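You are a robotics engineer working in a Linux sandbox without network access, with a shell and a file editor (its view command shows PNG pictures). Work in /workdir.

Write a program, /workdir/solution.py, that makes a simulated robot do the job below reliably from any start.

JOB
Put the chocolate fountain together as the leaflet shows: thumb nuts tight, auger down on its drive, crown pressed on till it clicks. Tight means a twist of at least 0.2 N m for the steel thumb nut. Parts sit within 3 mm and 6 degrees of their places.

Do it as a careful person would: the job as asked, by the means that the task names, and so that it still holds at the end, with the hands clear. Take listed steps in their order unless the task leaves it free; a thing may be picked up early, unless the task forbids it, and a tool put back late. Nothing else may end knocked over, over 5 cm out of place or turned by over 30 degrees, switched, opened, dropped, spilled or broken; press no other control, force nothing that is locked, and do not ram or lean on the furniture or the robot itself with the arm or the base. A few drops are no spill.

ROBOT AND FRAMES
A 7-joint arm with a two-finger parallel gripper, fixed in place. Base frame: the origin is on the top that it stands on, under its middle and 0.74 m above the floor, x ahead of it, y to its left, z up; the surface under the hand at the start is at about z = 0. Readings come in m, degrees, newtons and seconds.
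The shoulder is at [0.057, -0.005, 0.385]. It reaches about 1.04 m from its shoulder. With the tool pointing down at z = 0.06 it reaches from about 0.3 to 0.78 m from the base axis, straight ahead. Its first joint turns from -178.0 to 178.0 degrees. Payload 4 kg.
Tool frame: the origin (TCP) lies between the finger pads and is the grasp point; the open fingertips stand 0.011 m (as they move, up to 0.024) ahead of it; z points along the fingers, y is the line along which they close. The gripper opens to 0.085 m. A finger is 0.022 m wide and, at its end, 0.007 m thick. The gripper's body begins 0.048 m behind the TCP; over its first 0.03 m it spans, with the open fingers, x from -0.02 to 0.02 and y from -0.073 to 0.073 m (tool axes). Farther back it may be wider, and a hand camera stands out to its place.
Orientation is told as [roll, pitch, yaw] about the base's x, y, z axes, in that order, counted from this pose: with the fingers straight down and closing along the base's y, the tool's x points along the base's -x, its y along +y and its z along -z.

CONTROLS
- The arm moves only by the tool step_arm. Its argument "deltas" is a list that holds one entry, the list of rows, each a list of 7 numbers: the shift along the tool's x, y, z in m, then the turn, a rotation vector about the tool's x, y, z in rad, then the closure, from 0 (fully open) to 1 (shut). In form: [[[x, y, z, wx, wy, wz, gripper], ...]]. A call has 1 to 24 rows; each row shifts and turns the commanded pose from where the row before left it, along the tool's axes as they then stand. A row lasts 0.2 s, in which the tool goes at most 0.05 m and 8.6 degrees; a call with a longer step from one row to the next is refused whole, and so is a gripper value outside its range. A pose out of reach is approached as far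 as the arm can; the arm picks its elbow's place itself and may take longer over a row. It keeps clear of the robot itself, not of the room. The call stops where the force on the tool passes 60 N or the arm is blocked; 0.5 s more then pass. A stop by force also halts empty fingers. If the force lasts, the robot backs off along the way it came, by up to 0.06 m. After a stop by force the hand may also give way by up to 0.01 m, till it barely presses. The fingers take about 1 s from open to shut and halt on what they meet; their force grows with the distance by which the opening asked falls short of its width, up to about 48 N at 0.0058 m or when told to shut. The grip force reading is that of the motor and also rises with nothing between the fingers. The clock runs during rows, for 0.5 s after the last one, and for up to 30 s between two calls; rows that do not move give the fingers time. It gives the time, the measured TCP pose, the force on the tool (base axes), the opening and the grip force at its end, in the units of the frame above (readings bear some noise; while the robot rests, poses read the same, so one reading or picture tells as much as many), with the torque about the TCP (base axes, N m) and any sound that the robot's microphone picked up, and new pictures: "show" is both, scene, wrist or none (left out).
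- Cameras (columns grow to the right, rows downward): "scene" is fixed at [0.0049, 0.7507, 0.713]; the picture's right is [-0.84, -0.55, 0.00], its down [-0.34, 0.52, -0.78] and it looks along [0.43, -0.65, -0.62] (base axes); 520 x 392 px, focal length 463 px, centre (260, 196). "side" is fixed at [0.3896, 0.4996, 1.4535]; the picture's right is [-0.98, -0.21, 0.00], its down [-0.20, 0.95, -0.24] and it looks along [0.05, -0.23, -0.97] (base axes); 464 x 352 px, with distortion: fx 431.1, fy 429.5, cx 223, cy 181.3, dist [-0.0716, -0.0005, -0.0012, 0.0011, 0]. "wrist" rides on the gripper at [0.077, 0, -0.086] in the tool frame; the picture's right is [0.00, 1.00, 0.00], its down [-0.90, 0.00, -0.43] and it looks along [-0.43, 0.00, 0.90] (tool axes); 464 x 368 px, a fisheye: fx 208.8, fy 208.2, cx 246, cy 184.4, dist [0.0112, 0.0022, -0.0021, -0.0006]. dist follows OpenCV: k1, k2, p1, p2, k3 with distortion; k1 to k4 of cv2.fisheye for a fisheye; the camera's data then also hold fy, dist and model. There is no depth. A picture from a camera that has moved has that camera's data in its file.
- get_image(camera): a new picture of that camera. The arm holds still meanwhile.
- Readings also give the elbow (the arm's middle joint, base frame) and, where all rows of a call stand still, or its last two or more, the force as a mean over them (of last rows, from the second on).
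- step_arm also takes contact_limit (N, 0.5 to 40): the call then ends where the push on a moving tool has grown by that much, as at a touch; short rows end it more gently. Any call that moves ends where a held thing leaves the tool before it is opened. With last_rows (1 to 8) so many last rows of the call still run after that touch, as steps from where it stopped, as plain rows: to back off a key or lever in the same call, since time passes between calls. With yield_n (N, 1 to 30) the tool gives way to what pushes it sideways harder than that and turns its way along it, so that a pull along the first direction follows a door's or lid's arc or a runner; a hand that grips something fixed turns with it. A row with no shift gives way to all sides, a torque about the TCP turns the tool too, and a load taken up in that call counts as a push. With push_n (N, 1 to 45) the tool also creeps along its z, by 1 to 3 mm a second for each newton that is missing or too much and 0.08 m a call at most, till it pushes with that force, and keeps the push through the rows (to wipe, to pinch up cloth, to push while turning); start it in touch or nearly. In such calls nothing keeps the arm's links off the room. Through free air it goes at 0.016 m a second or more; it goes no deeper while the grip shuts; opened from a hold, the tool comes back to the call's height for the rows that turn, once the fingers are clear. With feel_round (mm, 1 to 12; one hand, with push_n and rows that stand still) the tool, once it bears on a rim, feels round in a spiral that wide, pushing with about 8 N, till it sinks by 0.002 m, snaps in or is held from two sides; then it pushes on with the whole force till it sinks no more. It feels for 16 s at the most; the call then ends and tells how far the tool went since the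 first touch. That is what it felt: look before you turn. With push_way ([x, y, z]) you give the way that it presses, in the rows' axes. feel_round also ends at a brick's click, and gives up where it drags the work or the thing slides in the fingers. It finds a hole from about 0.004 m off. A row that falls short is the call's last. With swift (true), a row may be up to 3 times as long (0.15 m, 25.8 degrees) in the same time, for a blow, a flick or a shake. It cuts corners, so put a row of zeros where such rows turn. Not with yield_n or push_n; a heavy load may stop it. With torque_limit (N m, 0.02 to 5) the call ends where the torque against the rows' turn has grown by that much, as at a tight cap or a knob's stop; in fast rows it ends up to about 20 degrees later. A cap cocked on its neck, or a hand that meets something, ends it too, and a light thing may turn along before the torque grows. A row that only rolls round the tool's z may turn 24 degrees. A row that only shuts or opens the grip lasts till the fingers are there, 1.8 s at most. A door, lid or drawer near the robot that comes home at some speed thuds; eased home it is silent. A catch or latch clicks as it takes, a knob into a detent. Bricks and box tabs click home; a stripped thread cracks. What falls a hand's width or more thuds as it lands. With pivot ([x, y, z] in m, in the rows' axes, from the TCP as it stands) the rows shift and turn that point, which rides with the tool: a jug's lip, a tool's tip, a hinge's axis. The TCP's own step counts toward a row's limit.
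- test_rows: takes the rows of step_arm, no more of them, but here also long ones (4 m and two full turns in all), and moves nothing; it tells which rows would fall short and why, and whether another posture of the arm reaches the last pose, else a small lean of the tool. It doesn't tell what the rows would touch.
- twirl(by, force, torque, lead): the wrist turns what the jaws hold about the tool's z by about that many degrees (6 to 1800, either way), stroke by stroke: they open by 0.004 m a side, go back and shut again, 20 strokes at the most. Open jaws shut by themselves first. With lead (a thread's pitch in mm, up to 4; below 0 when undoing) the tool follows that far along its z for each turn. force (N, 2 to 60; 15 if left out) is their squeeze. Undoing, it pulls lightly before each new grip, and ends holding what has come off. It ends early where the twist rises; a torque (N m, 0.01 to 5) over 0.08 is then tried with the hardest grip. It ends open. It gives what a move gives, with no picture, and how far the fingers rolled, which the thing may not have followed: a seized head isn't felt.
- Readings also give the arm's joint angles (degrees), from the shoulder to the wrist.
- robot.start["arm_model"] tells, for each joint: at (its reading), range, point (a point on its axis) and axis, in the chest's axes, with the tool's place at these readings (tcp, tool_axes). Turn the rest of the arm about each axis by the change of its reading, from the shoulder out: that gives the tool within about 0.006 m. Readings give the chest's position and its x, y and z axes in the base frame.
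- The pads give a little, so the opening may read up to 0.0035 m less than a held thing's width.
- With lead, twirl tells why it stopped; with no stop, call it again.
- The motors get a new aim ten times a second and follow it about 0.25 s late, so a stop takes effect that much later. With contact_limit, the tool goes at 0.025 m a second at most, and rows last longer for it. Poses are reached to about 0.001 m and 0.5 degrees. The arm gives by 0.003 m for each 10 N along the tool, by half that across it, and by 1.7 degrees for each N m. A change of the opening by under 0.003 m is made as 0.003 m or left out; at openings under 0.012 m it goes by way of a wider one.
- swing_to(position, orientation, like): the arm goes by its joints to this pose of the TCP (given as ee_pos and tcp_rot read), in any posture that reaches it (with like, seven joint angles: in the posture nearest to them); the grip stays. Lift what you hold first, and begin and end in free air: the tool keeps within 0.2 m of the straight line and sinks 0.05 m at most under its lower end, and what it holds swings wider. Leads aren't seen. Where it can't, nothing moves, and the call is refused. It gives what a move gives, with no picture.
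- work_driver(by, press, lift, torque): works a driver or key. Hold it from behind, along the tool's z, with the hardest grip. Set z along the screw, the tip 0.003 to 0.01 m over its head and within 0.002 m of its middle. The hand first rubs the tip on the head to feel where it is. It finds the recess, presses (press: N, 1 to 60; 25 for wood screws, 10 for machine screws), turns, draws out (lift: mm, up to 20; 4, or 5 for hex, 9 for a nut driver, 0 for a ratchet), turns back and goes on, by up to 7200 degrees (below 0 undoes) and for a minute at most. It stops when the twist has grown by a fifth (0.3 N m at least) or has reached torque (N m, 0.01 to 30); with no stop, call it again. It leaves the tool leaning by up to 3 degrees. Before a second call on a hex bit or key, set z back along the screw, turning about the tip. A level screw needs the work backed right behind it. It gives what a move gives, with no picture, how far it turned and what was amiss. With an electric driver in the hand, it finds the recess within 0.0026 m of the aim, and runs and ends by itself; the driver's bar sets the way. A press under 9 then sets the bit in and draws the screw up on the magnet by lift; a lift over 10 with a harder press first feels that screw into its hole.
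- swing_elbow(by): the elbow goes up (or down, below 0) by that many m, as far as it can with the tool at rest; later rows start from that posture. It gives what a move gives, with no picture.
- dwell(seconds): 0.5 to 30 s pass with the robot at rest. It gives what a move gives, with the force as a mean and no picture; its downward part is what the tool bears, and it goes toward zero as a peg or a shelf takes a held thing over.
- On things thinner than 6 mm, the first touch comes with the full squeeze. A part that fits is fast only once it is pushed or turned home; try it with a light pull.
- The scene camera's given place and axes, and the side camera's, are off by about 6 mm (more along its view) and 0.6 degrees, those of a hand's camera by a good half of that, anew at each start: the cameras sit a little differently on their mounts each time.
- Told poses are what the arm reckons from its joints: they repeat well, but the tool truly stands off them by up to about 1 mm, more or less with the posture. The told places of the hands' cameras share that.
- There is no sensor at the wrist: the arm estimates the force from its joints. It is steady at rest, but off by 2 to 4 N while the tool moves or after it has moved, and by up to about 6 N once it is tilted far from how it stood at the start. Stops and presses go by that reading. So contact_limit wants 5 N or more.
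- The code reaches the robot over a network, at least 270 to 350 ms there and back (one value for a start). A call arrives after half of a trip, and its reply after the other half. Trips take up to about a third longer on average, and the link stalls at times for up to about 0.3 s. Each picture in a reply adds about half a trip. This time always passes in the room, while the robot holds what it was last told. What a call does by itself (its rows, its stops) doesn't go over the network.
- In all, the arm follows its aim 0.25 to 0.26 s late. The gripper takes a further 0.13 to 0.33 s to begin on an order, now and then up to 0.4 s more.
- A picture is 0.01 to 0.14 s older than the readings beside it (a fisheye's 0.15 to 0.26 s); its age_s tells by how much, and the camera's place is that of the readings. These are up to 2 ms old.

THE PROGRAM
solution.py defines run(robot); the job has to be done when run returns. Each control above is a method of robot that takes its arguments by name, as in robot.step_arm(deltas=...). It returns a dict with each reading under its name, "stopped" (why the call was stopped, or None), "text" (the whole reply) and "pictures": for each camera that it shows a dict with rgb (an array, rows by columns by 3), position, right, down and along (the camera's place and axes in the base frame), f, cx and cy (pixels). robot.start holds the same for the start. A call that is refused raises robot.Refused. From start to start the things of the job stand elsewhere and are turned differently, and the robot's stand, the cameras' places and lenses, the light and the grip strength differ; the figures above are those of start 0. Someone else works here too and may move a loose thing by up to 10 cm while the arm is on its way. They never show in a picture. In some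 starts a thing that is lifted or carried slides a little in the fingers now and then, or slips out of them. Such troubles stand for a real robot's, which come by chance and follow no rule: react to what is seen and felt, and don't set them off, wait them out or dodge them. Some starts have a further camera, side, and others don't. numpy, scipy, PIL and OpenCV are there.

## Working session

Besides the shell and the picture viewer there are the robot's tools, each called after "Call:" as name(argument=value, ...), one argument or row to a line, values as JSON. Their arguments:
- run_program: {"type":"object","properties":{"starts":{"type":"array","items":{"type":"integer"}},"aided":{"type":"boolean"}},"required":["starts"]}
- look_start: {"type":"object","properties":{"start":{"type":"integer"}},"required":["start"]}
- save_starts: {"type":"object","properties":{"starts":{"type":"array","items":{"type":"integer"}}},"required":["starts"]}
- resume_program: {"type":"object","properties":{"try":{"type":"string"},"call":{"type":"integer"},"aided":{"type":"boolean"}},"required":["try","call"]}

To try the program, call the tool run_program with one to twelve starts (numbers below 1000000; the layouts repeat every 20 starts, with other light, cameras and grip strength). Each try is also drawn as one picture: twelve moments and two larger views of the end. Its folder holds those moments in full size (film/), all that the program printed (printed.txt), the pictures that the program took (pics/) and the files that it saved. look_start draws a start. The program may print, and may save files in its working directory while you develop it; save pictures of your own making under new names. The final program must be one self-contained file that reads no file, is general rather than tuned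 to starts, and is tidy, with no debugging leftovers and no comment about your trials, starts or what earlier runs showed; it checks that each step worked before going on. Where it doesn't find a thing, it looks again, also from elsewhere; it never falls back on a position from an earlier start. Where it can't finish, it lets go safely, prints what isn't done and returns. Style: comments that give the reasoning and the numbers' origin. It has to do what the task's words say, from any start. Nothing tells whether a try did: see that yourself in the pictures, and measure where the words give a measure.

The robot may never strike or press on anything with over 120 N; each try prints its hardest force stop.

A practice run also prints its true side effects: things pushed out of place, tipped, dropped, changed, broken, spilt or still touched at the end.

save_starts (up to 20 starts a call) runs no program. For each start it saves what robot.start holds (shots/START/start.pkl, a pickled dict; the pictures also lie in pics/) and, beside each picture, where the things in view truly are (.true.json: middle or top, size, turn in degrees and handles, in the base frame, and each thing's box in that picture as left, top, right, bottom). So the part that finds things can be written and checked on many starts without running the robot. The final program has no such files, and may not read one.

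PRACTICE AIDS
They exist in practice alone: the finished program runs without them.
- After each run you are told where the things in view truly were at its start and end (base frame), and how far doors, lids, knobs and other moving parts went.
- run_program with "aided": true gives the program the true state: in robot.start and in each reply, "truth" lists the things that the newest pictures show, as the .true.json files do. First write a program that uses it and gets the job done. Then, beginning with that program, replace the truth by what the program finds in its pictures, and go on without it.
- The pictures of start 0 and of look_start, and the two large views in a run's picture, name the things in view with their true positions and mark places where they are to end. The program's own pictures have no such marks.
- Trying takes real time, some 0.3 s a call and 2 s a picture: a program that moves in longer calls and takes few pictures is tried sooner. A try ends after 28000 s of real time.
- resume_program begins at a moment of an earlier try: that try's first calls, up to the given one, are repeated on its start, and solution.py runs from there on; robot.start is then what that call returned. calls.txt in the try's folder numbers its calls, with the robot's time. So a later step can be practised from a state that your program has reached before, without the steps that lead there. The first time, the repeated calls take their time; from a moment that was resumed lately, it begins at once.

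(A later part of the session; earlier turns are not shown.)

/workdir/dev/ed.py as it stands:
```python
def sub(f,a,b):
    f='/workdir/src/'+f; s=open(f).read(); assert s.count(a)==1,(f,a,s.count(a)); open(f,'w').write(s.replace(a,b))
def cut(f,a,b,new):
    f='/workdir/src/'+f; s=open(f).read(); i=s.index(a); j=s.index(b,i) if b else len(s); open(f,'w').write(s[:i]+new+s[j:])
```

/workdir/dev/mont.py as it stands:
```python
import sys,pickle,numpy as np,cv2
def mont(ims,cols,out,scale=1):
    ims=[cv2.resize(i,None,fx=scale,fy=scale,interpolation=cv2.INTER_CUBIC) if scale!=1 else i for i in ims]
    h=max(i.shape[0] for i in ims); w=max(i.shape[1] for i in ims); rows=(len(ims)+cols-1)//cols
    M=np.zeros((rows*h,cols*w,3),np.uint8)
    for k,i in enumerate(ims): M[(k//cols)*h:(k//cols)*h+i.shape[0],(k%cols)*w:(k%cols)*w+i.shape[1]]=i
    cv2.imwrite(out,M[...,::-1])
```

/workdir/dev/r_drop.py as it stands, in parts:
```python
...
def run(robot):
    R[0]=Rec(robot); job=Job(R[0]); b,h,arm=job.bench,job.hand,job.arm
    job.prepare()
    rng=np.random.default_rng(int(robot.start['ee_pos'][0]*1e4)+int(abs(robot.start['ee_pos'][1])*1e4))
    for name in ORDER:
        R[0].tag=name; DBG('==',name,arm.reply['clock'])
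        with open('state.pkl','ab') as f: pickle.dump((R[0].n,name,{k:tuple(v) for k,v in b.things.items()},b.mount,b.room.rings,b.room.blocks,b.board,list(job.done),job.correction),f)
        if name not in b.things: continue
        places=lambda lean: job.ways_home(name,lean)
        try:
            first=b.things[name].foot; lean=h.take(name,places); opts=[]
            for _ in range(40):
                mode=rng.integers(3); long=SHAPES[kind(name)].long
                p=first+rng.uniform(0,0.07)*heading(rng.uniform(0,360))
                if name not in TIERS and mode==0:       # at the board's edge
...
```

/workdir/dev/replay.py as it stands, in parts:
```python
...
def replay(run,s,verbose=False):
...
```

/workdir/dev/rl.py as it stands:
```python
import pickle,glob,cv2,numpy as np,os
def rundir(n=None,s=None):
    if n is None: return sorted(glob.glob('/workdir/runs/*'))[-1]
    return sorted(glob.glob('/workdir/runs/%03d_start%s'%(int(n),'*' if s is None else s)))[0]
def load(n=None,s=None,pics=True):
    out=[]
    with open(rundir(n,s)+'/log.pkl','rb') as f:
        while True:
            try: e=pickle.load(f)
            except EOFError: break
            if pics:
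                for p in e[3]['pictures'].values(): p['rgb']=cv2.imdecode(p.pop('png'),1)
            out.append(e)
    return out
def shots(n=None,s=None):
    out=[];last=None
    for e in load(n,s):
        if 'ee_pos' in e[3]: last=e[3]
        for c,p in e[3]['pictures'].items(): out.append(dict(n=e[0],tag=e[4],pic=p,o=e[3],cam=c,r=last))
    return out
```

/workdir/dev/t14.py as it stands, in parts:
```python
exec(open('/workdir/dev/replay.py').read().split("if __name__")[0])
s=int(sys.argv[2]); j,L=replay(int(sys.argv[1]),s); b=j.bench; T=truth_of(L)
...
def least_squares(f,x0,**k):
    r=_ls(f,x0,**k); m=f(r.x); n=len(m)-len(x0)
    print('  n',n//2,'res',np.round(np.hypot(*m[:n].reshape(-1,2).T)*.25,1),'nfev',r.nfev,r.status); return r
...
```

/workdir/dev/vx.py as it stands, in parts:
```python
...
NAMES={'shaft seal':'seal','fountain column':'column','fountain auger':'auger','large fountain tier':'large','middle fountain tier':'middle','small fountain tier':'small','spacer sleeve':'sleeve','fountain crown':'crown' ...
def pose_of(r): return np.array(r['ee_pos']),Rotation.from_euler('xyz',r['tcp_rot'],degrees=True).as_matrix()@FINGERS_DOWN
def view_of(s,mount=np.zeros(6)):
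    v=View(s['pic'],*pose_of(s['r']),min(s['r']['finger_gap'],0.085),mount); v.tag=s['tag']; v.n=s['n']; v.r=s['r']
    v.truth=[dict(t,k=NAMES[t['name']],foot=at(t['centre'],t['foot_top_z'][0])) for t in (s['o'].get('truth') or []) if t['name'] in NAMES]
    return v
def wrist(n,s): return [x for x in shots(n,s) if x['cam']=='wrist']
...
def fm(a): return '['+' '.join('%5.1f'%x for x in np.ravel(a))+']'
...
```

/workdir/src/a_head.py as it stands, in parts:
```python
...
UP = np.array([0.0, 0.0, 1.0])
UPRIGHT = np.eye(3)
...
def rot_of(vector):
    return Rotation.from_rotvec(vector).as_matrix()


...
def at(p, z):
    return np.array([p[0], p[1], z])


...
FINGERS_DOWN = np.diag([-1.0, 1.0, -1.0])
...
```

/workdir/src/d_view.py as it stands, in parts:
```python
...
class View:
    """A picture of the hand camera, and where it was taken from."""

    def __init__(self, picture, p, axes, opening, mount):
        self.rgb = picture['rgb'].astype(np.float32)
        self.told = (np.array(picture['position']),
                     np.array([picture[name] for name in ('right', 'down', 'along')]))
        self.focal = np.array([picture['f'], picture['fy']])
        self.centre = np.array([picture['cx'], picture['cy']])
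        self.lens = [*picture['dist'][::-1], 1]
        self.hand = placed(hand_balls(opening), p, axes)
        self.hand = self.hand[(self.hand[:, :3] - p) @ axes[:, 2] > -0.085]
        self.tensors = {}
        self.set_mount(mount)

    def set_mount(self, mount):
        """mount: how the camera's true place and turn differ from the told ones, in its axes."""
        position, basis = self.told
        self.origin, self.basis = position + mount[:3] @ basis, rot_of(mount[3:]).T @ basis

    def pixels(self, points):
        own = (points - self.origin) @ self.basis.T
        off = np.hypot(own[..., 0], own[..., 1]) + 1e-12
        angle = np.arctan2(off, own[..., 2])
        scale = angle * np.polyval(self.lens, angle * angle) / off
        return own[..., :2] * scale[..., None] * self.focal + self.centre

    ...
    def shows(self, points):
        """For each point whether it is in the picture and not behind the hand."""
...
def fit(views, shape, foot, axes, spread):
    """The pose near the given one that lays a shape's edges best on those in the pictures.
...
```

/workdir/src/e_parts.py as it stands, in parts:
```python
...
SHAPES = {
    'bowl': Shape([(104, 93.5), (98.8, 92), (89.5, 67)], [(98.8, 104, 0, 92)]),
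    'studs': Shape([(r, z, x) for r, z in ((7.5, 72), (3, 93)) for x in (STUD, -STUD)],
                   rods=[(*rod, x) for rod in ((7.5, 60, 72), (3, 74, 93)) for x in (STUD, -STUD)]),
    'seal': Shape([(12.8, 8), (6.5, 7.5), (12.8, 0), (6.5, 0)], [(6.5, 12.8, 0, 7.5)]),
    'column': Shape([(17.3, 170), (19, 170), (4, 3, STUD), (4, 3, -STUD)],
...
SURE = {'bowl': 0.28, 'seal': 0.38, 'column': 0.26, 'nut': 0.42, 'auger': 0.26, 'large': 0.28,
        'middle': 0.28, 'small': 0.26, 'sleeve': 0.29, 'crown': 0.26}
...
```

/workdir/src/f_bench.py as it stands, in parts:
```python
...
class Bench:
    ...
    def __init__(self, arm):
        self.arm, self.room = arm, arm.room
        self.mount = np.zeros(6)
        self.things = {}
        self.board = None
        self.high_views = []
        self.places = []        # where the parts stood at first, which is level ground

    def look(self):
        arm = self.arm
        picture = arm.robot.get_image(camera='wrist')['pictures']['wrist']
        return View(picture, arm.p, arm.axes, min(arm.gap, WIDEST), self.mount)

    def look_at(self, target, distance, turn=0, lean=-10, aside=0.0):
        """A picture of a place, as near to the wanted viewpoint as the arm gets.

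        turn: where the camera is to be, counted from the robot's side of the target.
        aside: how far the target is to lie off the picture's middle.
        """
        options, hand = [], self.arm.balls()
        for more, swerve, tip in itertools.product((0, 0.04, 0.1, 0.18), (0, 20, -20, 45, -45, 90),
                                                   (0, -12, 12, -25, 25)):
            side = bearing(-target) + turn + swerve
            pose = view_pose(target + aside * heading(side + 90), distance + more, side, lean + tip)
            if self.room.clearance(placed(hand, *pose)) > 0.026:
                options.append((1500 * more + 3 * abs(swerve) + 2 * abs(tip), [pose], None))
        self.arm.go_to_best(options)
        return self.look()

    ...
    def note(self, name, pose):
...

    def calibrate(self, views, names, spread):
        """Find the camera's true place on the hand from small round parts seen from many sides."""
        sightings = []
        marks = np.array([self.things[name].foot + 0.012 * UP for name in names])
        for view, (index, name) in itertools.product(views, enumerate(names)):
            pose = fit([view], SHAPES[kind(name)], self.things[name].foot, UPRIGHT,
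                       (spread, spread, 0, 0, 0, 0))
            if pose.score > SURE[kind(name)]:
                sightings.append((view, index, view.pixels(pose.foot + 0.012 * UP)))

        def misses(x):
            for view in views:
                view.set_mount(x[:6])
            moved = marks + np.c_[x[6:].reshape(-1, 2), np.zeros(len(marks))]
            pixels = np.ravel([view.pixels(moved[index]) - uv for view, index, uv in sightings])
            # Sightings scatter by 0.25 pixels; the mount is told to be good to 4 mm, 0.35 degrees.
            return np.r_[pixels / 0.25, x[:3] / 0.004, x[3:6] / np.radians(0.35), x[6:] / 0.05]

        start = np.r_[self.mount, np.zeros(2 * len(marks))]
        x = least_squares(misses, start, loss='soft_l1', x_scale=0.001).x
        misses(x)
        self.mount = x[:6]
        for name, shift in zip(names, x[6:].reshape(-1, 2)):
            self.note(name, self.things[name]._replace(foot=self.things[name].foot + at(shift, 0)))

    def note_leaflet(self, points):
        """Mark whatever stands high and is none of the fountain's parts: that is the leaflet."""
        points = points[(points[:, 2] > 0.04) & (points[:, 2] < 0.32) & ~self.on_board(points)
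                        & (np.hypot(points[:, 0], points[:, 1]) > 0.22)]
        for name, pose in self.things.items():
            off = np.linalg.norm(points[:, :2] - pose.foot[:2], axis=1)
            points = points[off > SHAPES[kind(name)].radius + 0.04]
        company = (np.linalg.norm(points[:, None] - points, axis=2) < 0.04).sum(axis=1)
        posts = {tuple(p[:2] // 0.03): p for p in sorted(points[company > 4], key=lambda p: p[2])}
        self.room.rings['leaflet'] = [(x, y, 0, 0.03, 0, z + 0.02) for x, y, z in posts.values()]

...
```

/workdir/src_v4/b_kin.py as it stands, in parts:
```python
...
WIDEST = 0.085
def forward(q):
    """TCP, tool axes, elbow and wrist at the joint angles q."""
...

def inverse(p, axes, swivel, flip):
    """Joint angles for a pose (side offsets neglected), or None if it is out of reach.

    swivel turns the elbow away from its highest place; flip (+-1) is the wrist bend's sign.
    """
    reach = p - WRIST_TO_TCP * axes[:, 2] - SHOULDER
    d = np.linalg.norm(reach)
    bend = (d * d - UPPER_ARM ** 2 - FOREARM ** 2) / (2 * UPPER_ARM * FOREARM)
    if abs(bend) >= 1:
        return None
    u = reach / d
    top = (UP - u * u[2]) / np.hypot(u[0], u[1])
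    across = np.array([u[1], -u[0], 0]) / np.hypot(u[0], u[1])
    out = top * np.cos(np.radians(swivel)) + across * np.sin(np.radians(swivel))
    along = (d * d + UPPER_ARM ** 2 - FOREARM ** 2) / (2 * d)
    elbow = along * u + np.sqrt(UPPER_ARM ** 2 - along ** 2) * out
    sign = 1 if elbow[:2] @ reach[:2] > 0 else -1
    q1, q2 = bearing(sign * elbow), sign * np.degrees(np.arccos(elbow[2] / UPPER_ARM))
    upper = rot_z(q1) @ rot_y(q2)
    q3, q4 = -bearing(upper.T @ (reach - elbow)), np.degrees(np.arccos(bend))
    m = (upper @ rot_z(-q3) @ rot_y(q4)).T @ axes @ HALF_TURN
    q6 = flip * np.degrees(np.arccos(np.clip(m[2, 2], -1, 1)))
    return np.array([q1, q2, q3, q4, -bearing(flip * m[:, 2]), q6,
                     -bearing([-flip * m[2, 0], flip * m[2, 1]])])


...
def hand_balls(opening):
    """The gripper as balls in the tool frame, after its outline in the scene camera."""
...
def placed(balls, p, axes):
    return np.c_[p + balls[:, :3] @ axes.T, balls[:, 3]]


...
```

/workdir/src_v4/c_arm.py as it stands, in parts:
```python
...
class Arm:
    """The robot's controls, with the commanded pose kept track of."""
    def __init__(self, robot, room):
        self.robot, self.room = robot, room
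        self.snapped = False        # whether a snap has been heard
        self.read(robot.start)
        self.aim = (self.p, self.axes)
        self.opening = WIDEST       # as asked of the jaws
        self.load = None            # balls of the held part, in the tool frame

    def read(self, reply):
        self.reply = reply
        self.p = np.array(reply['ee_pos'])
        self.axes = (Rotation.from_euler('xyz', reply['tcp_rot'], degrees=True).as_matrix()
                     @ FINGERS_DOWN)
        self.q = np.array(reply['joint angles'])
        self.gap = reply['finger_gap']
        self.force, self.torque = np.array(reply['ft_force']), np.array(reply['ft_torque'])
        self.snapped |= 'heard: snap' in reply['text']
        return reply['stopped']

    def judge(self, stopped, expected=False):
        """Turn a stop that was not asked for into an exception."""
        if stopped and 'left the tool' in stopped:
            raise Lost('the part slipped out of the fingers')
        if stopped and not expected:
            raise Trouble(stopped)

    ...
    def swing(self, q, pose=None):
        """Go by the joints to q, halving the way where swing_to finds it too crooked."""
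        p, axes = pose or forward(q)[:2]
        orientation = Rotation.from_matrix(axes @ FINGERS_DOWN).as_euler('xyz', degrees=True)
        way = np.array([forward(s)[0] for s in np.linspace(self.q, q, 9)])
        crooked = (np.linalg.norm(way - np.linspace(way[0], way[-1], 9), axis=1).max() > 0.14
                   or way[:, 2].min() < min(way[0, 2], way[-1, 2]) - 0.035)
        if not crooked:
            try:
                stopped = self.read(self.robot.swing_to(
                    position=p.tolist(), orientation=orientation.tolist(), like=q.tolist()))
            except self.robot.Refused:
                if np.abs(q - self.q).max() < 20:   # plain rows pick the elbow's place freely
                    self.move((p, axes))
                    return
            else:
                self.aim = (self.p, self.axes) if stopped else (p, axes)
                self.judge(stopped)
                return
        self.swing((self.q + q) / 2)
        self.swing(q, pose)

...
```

View /workdir/v/a.png

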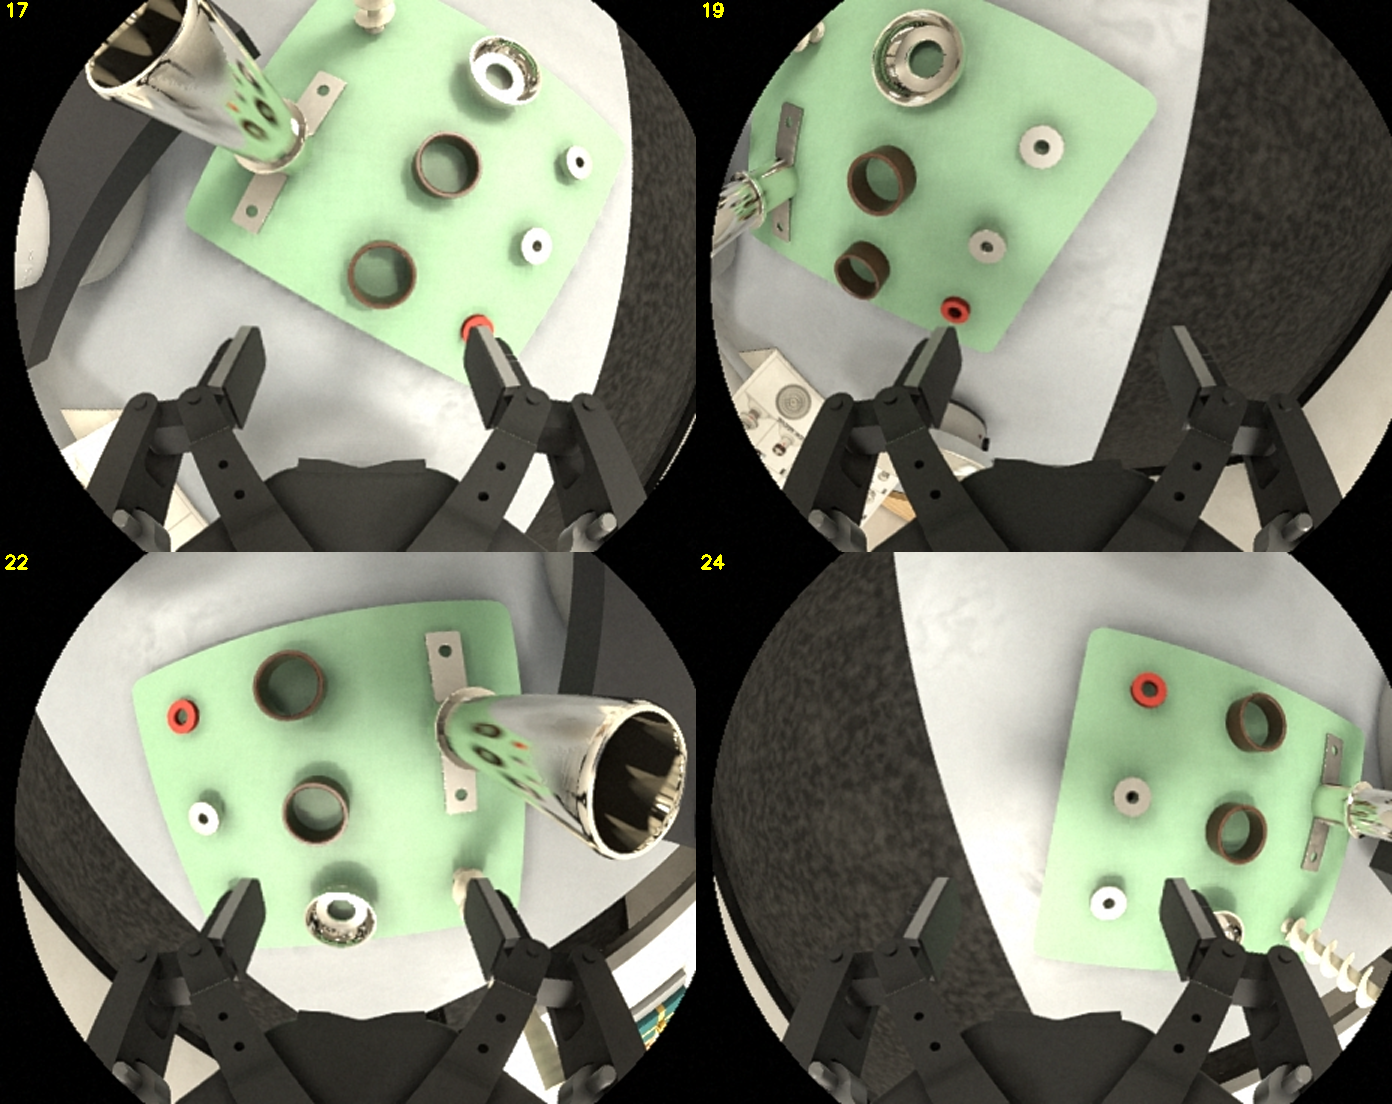

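```bash
cd /workdir && cat > /tmp/a.py <<'E'
exec(open('/workdir/dev/vx.py').read())
import sys
run,s=int(sys.argv[1]),int(sys.argv[2])
W=wrist(run,s)
def sight(v):
    out=[]
    for t in v.truth:
        if t['k'] in('seal','sleeve','nut') and not t['tilt'] and abs(t['foot'][2]-.02)<.002:
            if not v.shows(t['foot'][None])[0]: continue
            P=fit([v],SHAPES[t['k']],t['foot'],UPRIGHT,(5,5,0,0,0,0))
            if P.score>SURE[t['k']]: out.append((t['foot']+.012*UP,v.pixels(P.foot+.012*UP),P.foot-t['foot']))
    return out
for x in W[:int(sys.argv[3])]:
    v=view_of(x); S=sight(v)
    if len(S)<3: continue
    d=np.median([uv-v.pixels(p) for p,uv,_ in S],0); m=np.median([e for *_,e in S],0)
    own=(v.told[0]-pose_of(x['r'])[0])@pose_of(x['r'])[1]
    print(x['n'],len(S),'px',np.round(d,1),'mm',fm(1000*m[:2]),'dist %.2f'%np.mean([np.linalg.norm(p-v.origin) for p,*_ in S]),'cam in hand',fm(1000*own),'q',np.round(x['r']['joint angles']).astype(int))
E
python3 /tmp/a.py 33 200 50
```

```text
0 5 px [-2.2  0.1] mm [  0.2  -3.4] dist 0.34 cam in hand [ 76.8   0.5 -86.4] q [ 27  23 -14 103   7  55 137]
3 5 px [-1.2 -0.1] mm [  2.4  -2.9] dist 0.56 cam in hand [ 76.5   0.3 -86.3] q [ 25  19 -38  72  10  98 164]
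5 5 px [-1.2 -0.1] mm [  1.2  -1.8] dist 0.43 cam in hand [ 76.3   0.1 -86.6] q [  4  28 -70 104  22  76 145]
7 5 px [-2.4 -1.3] mm [ -5.7  -1.1] dist 0.43 cam in hand [ 77.3  -0.0 -86.3] q [ 38   4  -5 117 -11  58  89]
17 4 px [-3.2 -2. ] mm [ -4.1  -1.9] dist 0.24 cam in hand [ 77.2   0.2 -86.2] q [ 19  32  -1 133 -30  26 148]
19 5 px [-1.3  0.8] mm [ -1.0  -2.0] dist 0.24 cam in hand [ 76.7  -0.2 -86.0] q [ 53  40  -1 105  17  37  72]
22 4 px [-0.7  5.9] mm [  0.3   6.3] dist 0.23 cam in hand [ 76.3  -0.1 -86.6] q [  38   34  -30  129 -141  -28    0]
24 5 px [-5.4  2.6] mm [  3.7   6.1] dist 0.24 cam in hand [ 76.5   0.1 -86.6] q [  42   47  -23   97 -142  -54   33]
32 4 px [-0.1  3. ] mm [  1.7   2.2] dist 0.22 cam in hand [ 76.6   0.4 -86.6] q [ 48  42 -23 118  36  27 142]
35 3 px [2.5 2.9] mm [ -1.5   2.6] dist 0.18 cam in hand [ 76.8   0.4 -86.2] q [ 54  49 -15 119  42  17 136]
37 3 px [2.5 3.2] mm [ -1.3   2.5] dist 0.18 cam in hand [ 76.5   0.2 -86.3] q [ 54  49 -15 119  42  17 136]
46 5 px [-1.4  1.2] mm [  2.4  -0.1] dist 0.31 cam in hand [ 76.4   0.1 -86.6] q [ 29  43 -45  95  29  65 148]
49 5 px [-4.   4.3] mm [  1.6   7.8] dist 0.30 cam in hand [ 76.6  -0.3 -86.3] q [  35   41  -48  103 -139  -63   19]
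51 3 px [-1.1  9.5] mm [  2.0   6.8] dist 0.14 cam in hand [ 76.2   0.5 -86.0] q [  38   44    1  136 -120   31   -1]
54 4 px [3.1 0.7] mm [  0.2   3.2] dist 0.21 cam in hand [ 76.7   0.0 -86.5] q [  42   44  -22  115 -134  -27  -94]
57 5 px [ 2.9 -0.7] mm [ -1.3   3.4] dist 0.23 cam in hand [ 76.9   0.4 -86.1] q [  41   43  -24  114 -146  -30  -89]
60 3 px [4.  1.1] mm [  0.4   3.7] dist 0.18 cam in hand [ 77.0   0.4 -86.5] q [  46   51  -17  114 -141  -21  -93]
87 4 px [-0.6  1.2] mm [  1.9  -0.1] dist 0.34 cam in hand [ 76.5  -0.0 -86.2] q [ -13   34  -56  120 -149  -54  -39]
89 3 px [-1.6  1.9] mm [  2.7   4.0] dist 0.33 cam in hand [ 76.8   0.1 -86.6] q [  -4   33  -61  126 -137  -55    7]
135 4 px [-2.3  1.4] mm [  3.8  -1.5] dist 0.31 cam in hand [ 76.9  -0.1 -86.2] q [ 77  32  56 120 151 -56  29]
137 4 px [-3.8  0.6] mm [  5.7   2.3] dist 0.33 cam in hand [ 76.4   0.0 -86.7] q [ 68  16  43 134 157 -35  95]
139 4 px [-3.6  0.7] mm [  3.5   0.0] dist 0.20 cam in hand [ 76.4   0.3 -86.3] q [ 53  38  21 138  95 -16 125]
142 5 px [-3.3 -0.1] mm [ -2.4  -3.2] dist 0.22 cam in hand [ 77.6   0.9 -85.8] q [ 21  33 -28 136  58  23  47]
147 5 px [-3.5  0.7] mm [ -3.9  -2.0] dist 0.23 cam in hand [ 77.4   0.1 -86.1] q [-17  62  -1 131 113 -49  14]
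150 4 px [-4.3  0.6] mm [ -3.6  -1.6] dist 0.16 cam in hand [ 77.4  -0.1 -85.9] q [-17  72  -2 126 108 -47  20]
152 4 px [-4.1  1. ] mm [ -3.4  -1.7] dist 0.16 cam in hand [ 77.2  -0.1 -85.9] q [-17  72  -2 126 108 -47  20]
160 3 px [-4.   0.9] mm [  3.7  -9.3] dist 0.38 cam in hand [ 76.8   0.1 -86.2] q [ 32  41  45  96 152 -66  26]
```

```bash
cd /workdir && cat > dev/t15.py <<'E'
# mount + joint offsets fitted against truth
exec(open('/workdir/dev/vx.py').read())
import sys
run=int(sys.argv[1])
def sight(v):
    out=[]
    for t in v.truth:
        if t['k'] in('seal','sleeve','nut') and not t['tilt'] and abs(t['foot'][2]-.02)<.002:
            if not v.shows(t['foot'][None])[0] or np.linalg.norm(t['foot']-v.origin)>.45: continue
            P=fit([v],SHAPES[t['k']],t['foot'],UPRIGHT,(5,5,0,0,0,0))
            if P.score>SURE[t['k']]: out.append((t['foot']+.012*UP,v.pixels(P.foot+.012*UP)))
    return out
for s in map(int,sys.argv[2:]):
    f=f'/tmp/sight_{run}_{s}.pkl'; W=wrist(run,s)[:70]; V=[view_of(x) for x in W]
    if not os.path.exists(f): pickle.dump([sight(v) for v in V],open(f,'wb'))
    SS=pickle.load(open(f,'rb')); D=[(v,np.array([p for p,_ in S]),np.array([u for _,u in S]),v.told) for v,S in zip(V,SS) if len(S)>=2]
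    def res(x,joints):
        out=[]
        for v,P,U,told in D:
            q=np.array(v.r['joint angles']); p0,A0=forward(q)[:2]; p1,A1=forward(q+x[6:]*joints)[:2]; Rm=A1@A0.T
            v.told=(p1+Rm@(told[0]-p0),told[1]@Rm.T); v.set_mount(x[:6]); out.append(np.ravel(v.pixels(P)-U))
        return out
    for joints in (0,1):
        r=least_squares(lambda x:np.r_[np.concatenate(res(x,joints))/.3,x[6:]/.3],np.zeros(13),loss='soft_l1',x_scale=[.001]*6+[.1]*7)
        e=res(r.x,joints)
        print(s,'joints' if joints else 'mount ',fm(1000*r.x[:3]),np.round(np.degrees(r.x[3:6]),2),np.round(r.x[6:],2),'med %.2f'%np.median(np.abs(np.concatenate(e))),flush=True)
        if s==200: print('   ',[(d[0].n,np.round(np.median(x.reshape(-1,2),0),1).tolist()) for d,x in zip(D,e)][:16])
E
python3 dev/t15.py 33 200 203 206 209
```

```text
200 mount  [  2.1  -1.2  -5.2] [-0.12  0.12  0.36] [0. 0. 0. 0. 0. 0. 0.] med 0.93
    [(0, [-0.3, 1.6]), (5, [-0.1, 0.7]), (7, [0.6, 1.4]), (17, [-0.6, 2.7]), (19, [0.9, 1.5]), (22, [-0.1, -3.5]), (24, [1.8, -2.3]), (26, [0.1, -1.2]), (32, [0.3, 0.1]), (35, [0.1, -0.2]), (37, [0.0, -0.4]), (46, [0.0, 0.7]), (49, [1.3, -2.5]), (51, [0.0, -3.6]), (54, [-3.0, 1.1]), (57, [-3.6, 0.9])]
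200 joints [  2.5  -1.0  -4.0] [-0.21  0.09  0.39] [-0.08 -0.1   0.13  0.19 -0.01 -0.24 -0.01] med 0.20
    [(0, [0.1, -0.1]), (5, [0.0, 0.3]), (7, [0.2, 0.1]), (17, [0.1, -0.0]), (19, [-0.1, -0.2]), (22, [-0.2, -0.1]), (24, [-0.1, 0.3]), (26, [-0.5, 0.3]), (32, [0.2, 0.1]), (35, [-0.1, 0.3]), (37, [-0.1, 0.1]), (46, [-0.1, -0.1]), (49, [0.3, -0.0]), (51, [0.0, 0.1]), (54, [0.2, -0.1]), (57, [-0.2, 0.1])]
203 mount  [  0.1  -0.7  -4.3] [-0.66  0.1   0.27] [0. 0. 0. 0. 0. 0. 0.] med 0.30
203 joints [  0.5  -0.1  -4.7] [-0.59 -0.04  0.27] [ 0.05  0.15 -0.01 -0.08  0.05 -0.08 -0.  ] med 0.20
206 mount  [  3.1  -0.6  -1.1] [ 0.22 -0.36  0.14] [0. 0. 0. 0. 0. 0. 0.] med 0.37
206 joints [  3.0  -0.5  -1.5] [ 0.29 -0.31  0.08] [-0.06  0.02 -0.01 -0.06  0.01 -0.   -0.03] med 0.19
209 mount  [  1.4   0.7  -5.3] [-0.6   0.51  0.09] [0. 0. 0. 0. 0. 0. 0.] med 0.58
209 joints [  2.6   2.0  -5.4] [-0.5   0.27 -0.03] [-0.01  0.11 -0.1   0.04  0.03  0.06  0.01] med 0.31
```

```bash
cd /workdir
cat dev/replay.py dev/rl.py; ls runs | tail -45 | tr '\n' ' '; ls shots | tr '\n' ' '
```

```text
exec(open('/workdir/dev/vx.py').read())
import time
class Out(Exception): pass
def truth_of(L):
    T={}
    for e in L[:30]:
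        for t in e[3].get('truth') or []:
            if t['name'] in NAMES: T[(NAMES[t['name']],tuple(np.round(t['centre'],2)))]=t
    return T
def replay(run,s,verbose=False):
    L=load(run,s); W=iter(wrist(run,s)[1:])
    class Rb: start=L[0][3]
    j=Job(Rb); b=j.bench
    def look():
        x=next(W,None)
        if x is None: raise Out
        return view_of(x,b.mount)
    b.look=look; b.look_at=lambda *a,**k: look(); j.arm.shift=lambda *a,**k: None
    return j,L
if __name__=='__main__':
  for s in sys.argv[2:]:
    j,L=replay(int(sys.argv[1]),int(s)); b=j.bench; t0=time.time()
    DBG=lambda *a: print('  ',*a)
    try: b.survey()
    except (Trouble,Out) as e: print(repr(e))
    T=truth_of(L); out=[]
    for k,p in b.things.items():
        c=[t for (n,_),t in T.items() if n==kind(k)]
        out.append('%s %.0f/%.2f'%(k[:3],1000*min([apart(t['centre'],middle_of(k,p)) for t in c],default=9),p.score))
    print(s,*out,'%.0fs'%(time.time()-t0),flush=True)
import pickle,glob,cv2,numpy as np,os
def rundir(n=None,s=None):
    if n is None: return sorted(glob.glob('/workdir/runs/*'))[-1]
    return sorted(glob.glob('/workdir/runs/%03d_start%s'%(int(n),'*' if s is None else s)))[0]
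def load(n=None,s=None,pics=True):
    out=[]
    with open(rundir(n,s)+'/log.pkl','rb') as f:
        while True:
            try: e=pickle.load(f)
            except EOFError: break
            if pics:
                for p in e[3]['pictures'].values(): p['rgb']=cv2.imdecode(p.pop('png'),1)
            out.append(e)
    return out
def shots(n=None,s=None):
    out=[];last=None
    for e in load(n,s):
        if 'ee_pos' in e[3]: last=e[3]
        for c,p in e[3]['pictures'].items(): out.append(dict(n=e[0],tag=e[4],pic=p,o=e[3],cam=c,r=last))
    return out
023_start46 023_start51 024_start40 025_start46 026_start46 027_start46 028_start41 028_start47 028_start48 028_start50 028_start52 028_start53 029_start101 029_start103 029_start105 029_start109 029_start114 029_start115 030_start15 031_start116 031_start117 031_start118 031_start119 031_start122 031_start135 032_start120 032_start121 032_start124 032_start126 032_start127 032_start128 032_start130 032_start131 032_start132 032_start133 032_start137 032_start138 033_start200 033_start203 033_start206 033_start209 033_start212 033_start214 033_start216 033_start219 0 1 10 11 12 13 14 15 16 17 18 19 2 3 4 5 6 7 8 9 
```

```bash
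cd /workdir && cat > dev/t15.py <<'E'
# sightings of the marks against the layouts' truth -> /tmp/sight_RUN_S.pkl ; mount + joint offsets
exec(open('/workdir/dev/vx.py').read())
import sys
def layout(s):
    T={}
    for f in glob.glob(f'/workdir/shots/{s%20}/pics/*.true.json'):
        d=json.load(open(f)); d=d['things'] if isinstance(d,dict) else d
        for t in d:
            if t['name'] in NAMES: T[(NAMES[t['name']],tuple(t['centre']))]=dict(t,k=NAMES[t['name']],foot=at(t['centre'],t['foot_top_z'][0]))
    return list(T.values())
def sight(v,T):
    out=[]
    for i,t in enumerate(T):
        if t['k'] in('seal','sleeve','nut') and not t['tilt'] and abs(t['foot'][2]-.02)<.002:
            if not v.shows(t['foot'][None])[0] or np.linalg.norm(t['foot']-v.origin)>.7: continue
            P=fit([v],SHAPES[t['k']],t['foot'],UPRIGHT,(5,5,0,0,0,0))
            if P.score>SURE[t['k']]: out.append((t['foot']+.012*UP,v.pixels(P.foot+.012*UP),i))
    return out
def data(run,s):
    f=f'/workdir/dev/sight_{run}_{s}.pkl'; W=wrist(run,s); W=[x for x in W if x['tag'] in('','seal','column','nut 1')][:45]; V=[view_of(x) for x in W]; T=layout(s)
    if not os.path.exists(f): pickle.dump([sight(v,T) for v in V],open(f,'wb'))
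    return V,pickle.load(open(f,'rb')),T
def bend(v,dq):
    if not hasattr(v,'told0'): v.told0=v.told
    q=np.array(v.r['joint angles']); p0,A0=forward(q)[:2]; p1,A1=forward(q+dq)[:2]; Rm=A1@A0.T
    v.told=(p1+Rm@(v.told0[0]-p0),v.told0[1]@Rm.T)
if __name__=='__main__':
  for a in sys.argv[1:]:
    run,s=map(int,a.split(','))
    V,SS,T=data(run,s); D=[(v,np.array([p[0] for p in S]),np.array([p[1] for p in S])) for v,S in zip(V,SS) if len(S)>=2]
    def res(x,joints):
        out=[]
        for v,P,U in D: bend(v,x[6:]*joints); v.set_mount(x[:6]); out.append(np.ravel(v.pixels(P)-U))
        return out
    o=[]
    for joints in (0,1):
        r=least_squares(lambda x:np.r_[np.concatenate(res(x,joints))/.3,x[6:]/.2],np.zeros(13),loss='soft_l1',x_scale=[.001]*6+[.1]*7)
        o.append(np.median(np.abs(np.concatenate(res(r.x,joints)))))
    print(s,len(D),'flips',''.join('+-'[int(d[0].r['joint angles'][5]<0)] for d in D),np.round(r.x[6:],2),'med %.2f -> %.2f'%tuple(o),flush=True)
E
(python3 dev/t15.py 29,101 29,103 29,105 29,109 29,114 29,115 31,116 31,117 31,119 31,122 31,135 > /tmp/o1 &  python3 dev/t15.py 32,120 32,121 32,124 32,126 32,127 32,128 32,130 32,131 32,132 32,133 32,137 32,138 > /tmp/o2; wait); cat /tmp/o1 /tmp/o2
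```

```text
101 22 flips ++++++------++++++++++ [ 0.    0.04 -0.08 -0.03 -0.01 -0.01 -0.  ] med 0.33 -> 0.21
103 29 flips +++++++--+++++-+++++-++++++++ [-0.07 -0.12 -0.09  0.09 -0.04  0.02 -0.  ] med 0.28 -> 0.23
105 29 flips ++++++++-------++++++++++++++ [-0.05  0.03  0.04 -0.02 -0.02 -0.05 -0.01] med 0.30 -> 0.19
109 28 flips +++++++++-------++++++++++++ [ 0.15  0.02  0.13  0.03  0.04 -0.   -0.  ] med 0.30 -> 0.23
114 24 flips ++++++++-------+++++++++ [ 0.08  0.07  0.01 -0.04  0.03 -0.    0.  ] med 0.23 -> 0.18
115 29 flips +++++++---++++++++-+-++++++++ [-0.02  0.1   0.03 -0.03 -0.09 -0.03  0.02] med 0.30 -> 0.21
116 25 flips +++++++++++----++++++++++ [ 0.03  0.04  0.09  0.04 -0.03 -0.04 -0.  ] med 0.28 -> 0.24
117 27 flips ++++++---+++++++-++++++++++ [ 0.24 -0.06  0.18 -0.04 -0.02  0.14  0.  ] med 0.33 -> 0.19
119 22 flips +++++++------+++++++++ [-0.06 -0.02 -0.05  0.   -0.13 -0.07 -0.01] med 0.36 -> 0.17
122 22 flips ++++++++++---+++++++++ [ 0.09  0.    0.11 -0.04 -0.   -0.02  0.01] med 0.26 -> 0.17
135 26 flips +++++++---++++++++++++++++ [ 0.01  0.15 -0.07 -0.16 -0.04  0.03 -0.  ] med 0.55 -> 0.17
120 22 flips ++++++---+++++++++++++ [ 0.01  0.04 -0.07 -0.05 -0.03 -0.06  0.02] med 0.43 -> 0.19
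121 23 flips +++++------++++++++++++ [ 0.03  0.02  0.04 -0.01 -0.01 -0.03 -0.01] med 0.32 -> 0.27
124 23 flips ++++++---++++++++++++++ [ 0.01  0.08  0.03 -0.05  0.02 -0.03  0.01] med 0.26 -> 0.15
126 27 flips ++-+++++---+++++++++-++++++ [-0.04  0.04 -0.04 -0.07 -0.09  0.06 -0.01] med 0.38 -> 0.20
127 23 flips ++++++++++----+++++++++ [-0.05  0.02 -0.07 -0.01 -0.04  0.    0.01] med 0.27 -> 0.16
128 23 flips +++++-++--+++++++++++++ [-0.01  0.01  0.06 -0.02 -0.05 -0.05  0.  ] med 0.25 -> 0.16
130 22 flips +++++++++---++++++++++ [ 0.27 -0.01  0.22 -0.04  0.02 -0.02 -0.  ] med 0.34 -> 0.17
131 22 flips ++++++++---+++++++++++ [-0.07 -0.05 -0.08 -0.03 -0.06  0.02  0.  ] med 0.28 -> 0.16
132 25 flips +++++++---+++++++++++++++ [ 0.33 -0.03  0.24  0.02  0.08 -0.04 -0.  ] med 0.28 -> 0.18
133 24 flips +++++++++---++++++++++++ [ 0.12  0.14  0.1   0.    0.06 -0.05 -0.  ] med 0.26 -> 0.17
137 22 flips ++++++---+++++++++++++ [-0.02  0.    0.01 -0.02 -0.02  0.03  0.01] med 0.20 -> 0.20
138 20 flips +++++++++----+++++++ [ 0.02  0.01 -0.04  0.02 -0.   -0.04 -0.  ] med 0.25 -> 0.17
```

```bash
cd /workdir && cp -r src src_v5 && cat > /tmp/e.py <<'E'
exec(open('/workdir/dev/ed.py').read())
sub('b_kin.py','''def inverse(p, axes, swivel, flip):''','''def arm_error(q, offsets):
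    """What the joints' offsets do to the hand: true point = shift + turn @ told point."""
    (told, told_axes), (true, true_axes) = forward(q)[:2], forward(q + offsets)[:2]
    turn = true_axes @ told_axes.T
    return true - turn @ told, turn


def inverse(p, axes, swivel, flip):''')
sub('c_arm.py','''        self.snapped = False        # whether a snap has been heard
''','''        self.snapped = False        # whether a snap has been heard
        self.offsets = np.zeros(7)  # of the joints' true angles from their readings
''')
cut('c_arm.py','''        self.p = np.array(reply['ee_pos'])''','''        self.gap = reply''','''        self.q = np.array(reply['joint angles'])
        shift, turn = arm_error(self.q, self.offsets)
        told = Rotation.from_euler('xyz', reply['tcp_rot'], degrees=True).as_matrix()
        self.p, self.axes = shift + turn @ reply['ee_pos'], turn @ told @ FINGERS_DOWN
''')
sub('c_arm.py','''    def judge(self''','''    def set_offsets(self, offsets):
        self.offsets = offsets
        self.read(self.reply)
        self.aim = (self.p, self.axes)

    def judge(self''')
sub('c_arm.py','''        orientation = Rotation.from_matrix(axes @ FINGERS_DOWN).as_euler('xyz', degrees=True)
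''','''        shift, turn = arm_error(q, self.offsets)
        told = Rotation.from_matrix(turn.T @ axes @ FINGERS_DOWN).as_euler('xyz', degrees=True)
''')
sub('c_arm.py','''                    position=p.tolist(), orientation=orientation.tolist(), like=q.tolist()))''','''                    position=((p - shift) @ turn).tolist(), orientation=told.tolist(),
                    like=q.tolist()))''')
sub('d_view.py','''    def __init__(self, picture, p, axes, opening, mount):
''','''    def __init__(self, picture, arm, mount):
''')
cut('d_view.py','''        self.hand = placed(hand_balls(opening)''','''    def pixels(self''','''        hand = hand_balls(min(arm.gap, WIDEST))
        self.hand = placed(hand[hand[:, 2] > -0.085], arm.p, arm.axes)
        self.q, self.tensors = arm.q, {}
        self.correct(mount, arm.offsets)

    def correct(self, mount, offsets):
        """mount: how the camera's true place and turn differ from the told ones, in its axes."""
        (position, basis), (shift, turn) = self.told, arm_error(self.q, offsets)
        self.origin = shift + turn @ (position + mount[:3] @ basis)
        self.basis = rot_of(mount[3:]).T @ basis @ turn.T

''')
cut('f_bench.py','''        arm = self.arm
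        picture = arm.robot''','''    def look_at(''','''        picture = self.arm.robot.get_image(camera='wrist')['pictures']['wrist']
        return View(picture, self.arm, self.mount)

''')
cut('f_bench.py','''    def calibrate(self''','''        sightings = []''','''    def calibrate(self, views, names, spread):
        """Find the camera's mount and the joints' offsets from small parts seen from many sides."""
''')
cut('f_bench.py','''        def misses(x):''','''    def note_leaflet''','''        # The mount is told to be good to 4 mm and 0.35 degrees; joints that put the tool 1 mm
        # off are off by less than 0.1 degrees.  The parts may be anywhere.
        likely = np.repeat([0.004, np.radians(0.35), JOINT_SD, 0.05], [3, 3, 7, 2 * len(marks)])

        def misses(x):
            for view in views:
                view.correct(x[:6], x[6:13])
            moved = marks + np.c_[x[13:].reshape(-1, 2), np.zeros(len(marks))]
            pixels = np.ravel([view.pixels(moved[index]) - uv for view, index, uv in sightings])
            return np.r_[pixels / 0.25, x / likely]         # sightings scatter by 0.25 pixels

        start = np.r_[self.mount, self.arm.offsets, np.zeros(2 * len(marks))]
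        x = least_squares(misses, start, loss='soft_l1', x_scale=likely).x
        misses(x)
        self.mount = x[:6]
        self.arm.set_offsets(x[6:13])
        for name, shift in zip(names, x[13:].reshape(-1, 2)):
            self.note(name, self.things[name]._replace(foot=self.things[name].foot + at(shift, 0)))

''')
E
python3 /tmp/e.py
python3 - <<'E'
s=open('/workdir/dev/vx.py').read()
s=s.replace("""def view_of(s,mount=np.zeros(6)):
    v=View(s['pic'],*pose_of(s['r']),min(s['r']['finger_gap'],0.085),mount);""","""def view_of(s,mount=np.zeros(6),offsets=np.zeros(7)):
    class Rb: start=dict(s['r'],stopped=None)
    if len(mount)>6: mount,offsets=mount[:6],mount[6:]
    a=Arm(Rb,None); a.set_offsets(offsets); v=View(s['pic'],a,mount);""")
open('/workdir/dev/vx.py','w').write(s)
s=open('/workdir/dev/replay.py').read()
s=s.replace("view_of(x,b.mount)","view_of(x,b.mount,j.arm.offsets)")
open('/workdir/dev/replay.py','w').write(s)
for f in('r.py','r_drop.py'):
    s=open('/workdir/dev/'+f).read(); s=s.replace(",b.mount,b.room.rings",",np.r_[b.mount,b.arm.offsets],b.room.rings"); open('/workdir/dev/'+f,'w').write(s)
E
cat dev/restore.py dev/r_res.py dev/r_sab.py; head -30 runs/032_start120/dbg.txt
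```

```text
exec(open('/workdir/dev/vx.py').read())
def restore(run,s,name):
    L=load(run,s,False); st=[x for x in states(run,s) if x[1]==name][0]
    n,_,things,mount,rings,blocks,board,done,corr=st
    r=[e for e in L if e[0]<=n and 'ee_pos' in e[3]][-1][3]
    class Rb: start=r
    j=Job(Rb); b=j.bench
    b.things={k:Pose(*v) for k,v in things.items()}; b.mount=mount; b.room.rings=dict(rings); b.room.blocks=dict(blocks); b.board=board; j.done=done; j.correction=corr; b.high_views=[1]
    return j
# practice only: go on from a saved state.  RESUME = (run, start, part) is set by the builder
import base64
def run(robot):
    R[0]=Rec(robot); job=Job(R[0]); b=job.bench
    key=min(STATES,key=lambda k:np.linalg.norm(np.array(k)-robot.start['ee_pos']))
    n,name,things,b.mount,b.room.rings,b.room.blocks,b.board,job.done,job.correction,stop=pickle.loads(base64.b64decode(STATES[key]))
    b.things={k:Pose(*v) for k,v in things.items()}; b.high_views=[1]
    job.arm.opening=robot.start['finger_gap']; job.hand.grip=GRIPS[kind(name)]
    for name in SEATS:
        if name not in job.done:
            try: job.fit_part(name)
            except (Trouble,Stop) as e: print('END',e); return
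            if name==stop: break

class Stop(Exception): pass
_fh=Job.free_hand; NT=[0]
def _fh2(self):
    NT[0]+=1
    if NT[0]>MAX_TROUBLE: raise Stop('too many troubles')
    _fh(self)
Job.free_hand=_fh2; MAX_TROUBLE=0
# practice only: drop parts on purpose to exercise the recovery
_lift=Hand.lift; DROPPED=set()
def _lift2(self,name):
    _lift(self,name); arm=self.arm
    if name in DROPPED or name in('seal','column','nut 2','middle','sleeve 2') or not stands(self.held_pose()): return
    DROPPED.add(name)
    tilted=int(round(arm.robot.start['ee_pos'][0]*1e4))%2
    if tilted and kind(name) in('nut','sleeve','auger') and stands(self.held_pose()):
        p,ax=arm.aim
        if name=='auger':
            w=self.bench.board[0]-p; w[2]=0; w/=np.linalg.norm(w)
            arm.move((p+0.03*w-0.025*UP,rot_of(np.cross(UP,w)*.12)@ax))
        else:
            a=-85 if kind(name)=='nut' else 85
            a=-70 if kind(name)=='nut' else 85
            tip=p+self.grip.depth*ax[:,2]; ax2=ax@rot_y(-a)
            arm.move((tip-self.grip.depth*ax2[:,2],ax2)); arm.shift(-(0.045 if name!='nut 2' else .03)*UP,step=.005,contact_limit=10)
    DBG('SABOTAGE',name,tilted); load=arm.load; arm.load=None
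    arm.jaws(self.opening(0.012)); raise Lost('dropped on purpose')
Hand.lift=_lift2
class Stop(Exception): pass
_fh=Job.free_hand; NT={}
def _fh2(self):
    NT[R[0].tag]=NT.get(R[0].tag,0)+1
    if NT[R[0].tag]==4: raise Stop('too many troubles')
    _fh(self)
Job.free_hand=_fh2
_run2=run
def run(robot):
    try: _run2(robot)
    except Stop as e: print('END',e)
29 base views [0.3 -0.3] 0.58 0.53
29 base moved [0.3 1.3] turn -53.7 at [485.4 -26.4] -53.7
29 == seal 78.4
33 there seal [-0.3 -0.3 0.0] 0.74
36 there seal [0.0 0.1 0.0] 0.69
43 hold seal [-0.3 0.7 0.6] 0.7 tilt 1.7 s 0.47/0.49
43 base [-0.5 0.4] 0.56
45 hold seal [-0.8 0.6 0.7] 1.0 tilt 2.3 s 0.50/0.49
47 enter seal [0.0 0.0] stop 73.9 [-0.5 -0.2 2.0]
48 down seal stop 5.8 [0.5 -0.9 -0.3]
55 press 14 0.0 [-3.0 -1.0 13.3] 0.0165 False
60 base [-0.5 0.4] 0.57
60 seen seal [0.0 0.3 0.3] 0.51
60 == column 133.2
63 there column [-0.6 -0.1 0.0] 0.50
66 there column [0.3 -0.0 0.0] 0.53
72 hold column [-0.2 0.1 0.7] 0.3 tilt 0.3 s 0.47/0.53
72 base [-0.2 -0.5] 0.54
74 hold column [-0.2 0.0 -0.2] 0.2 tilt 0.1 s 0.40/0.53
76 enter column [0.0 0.0] stop 79.3 [0.1 -2.5 -0.7]
77 down column stop -0.1 [0.2 -2.2 -1.4]
82 base [0.1 -0.6] 0.44
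82 seen column [0.4 -0.3 -2.0] 0.39
82 == nut 1 177.1
85 there nut 1 [0.1 -0.1 0.0] 0.51
85 ends nut 1 0.51 0.23
88 there nut 1 [-0.5 -0.1 0.0] 0.57
88 ends nut 1 0.57 0.22
94 hold nut 1 [-0.2 -0.2 -0.3] 0.3 tilt 0.4 s 0.39/0.54
94 base [-0.2 -0.4] 0.45
```

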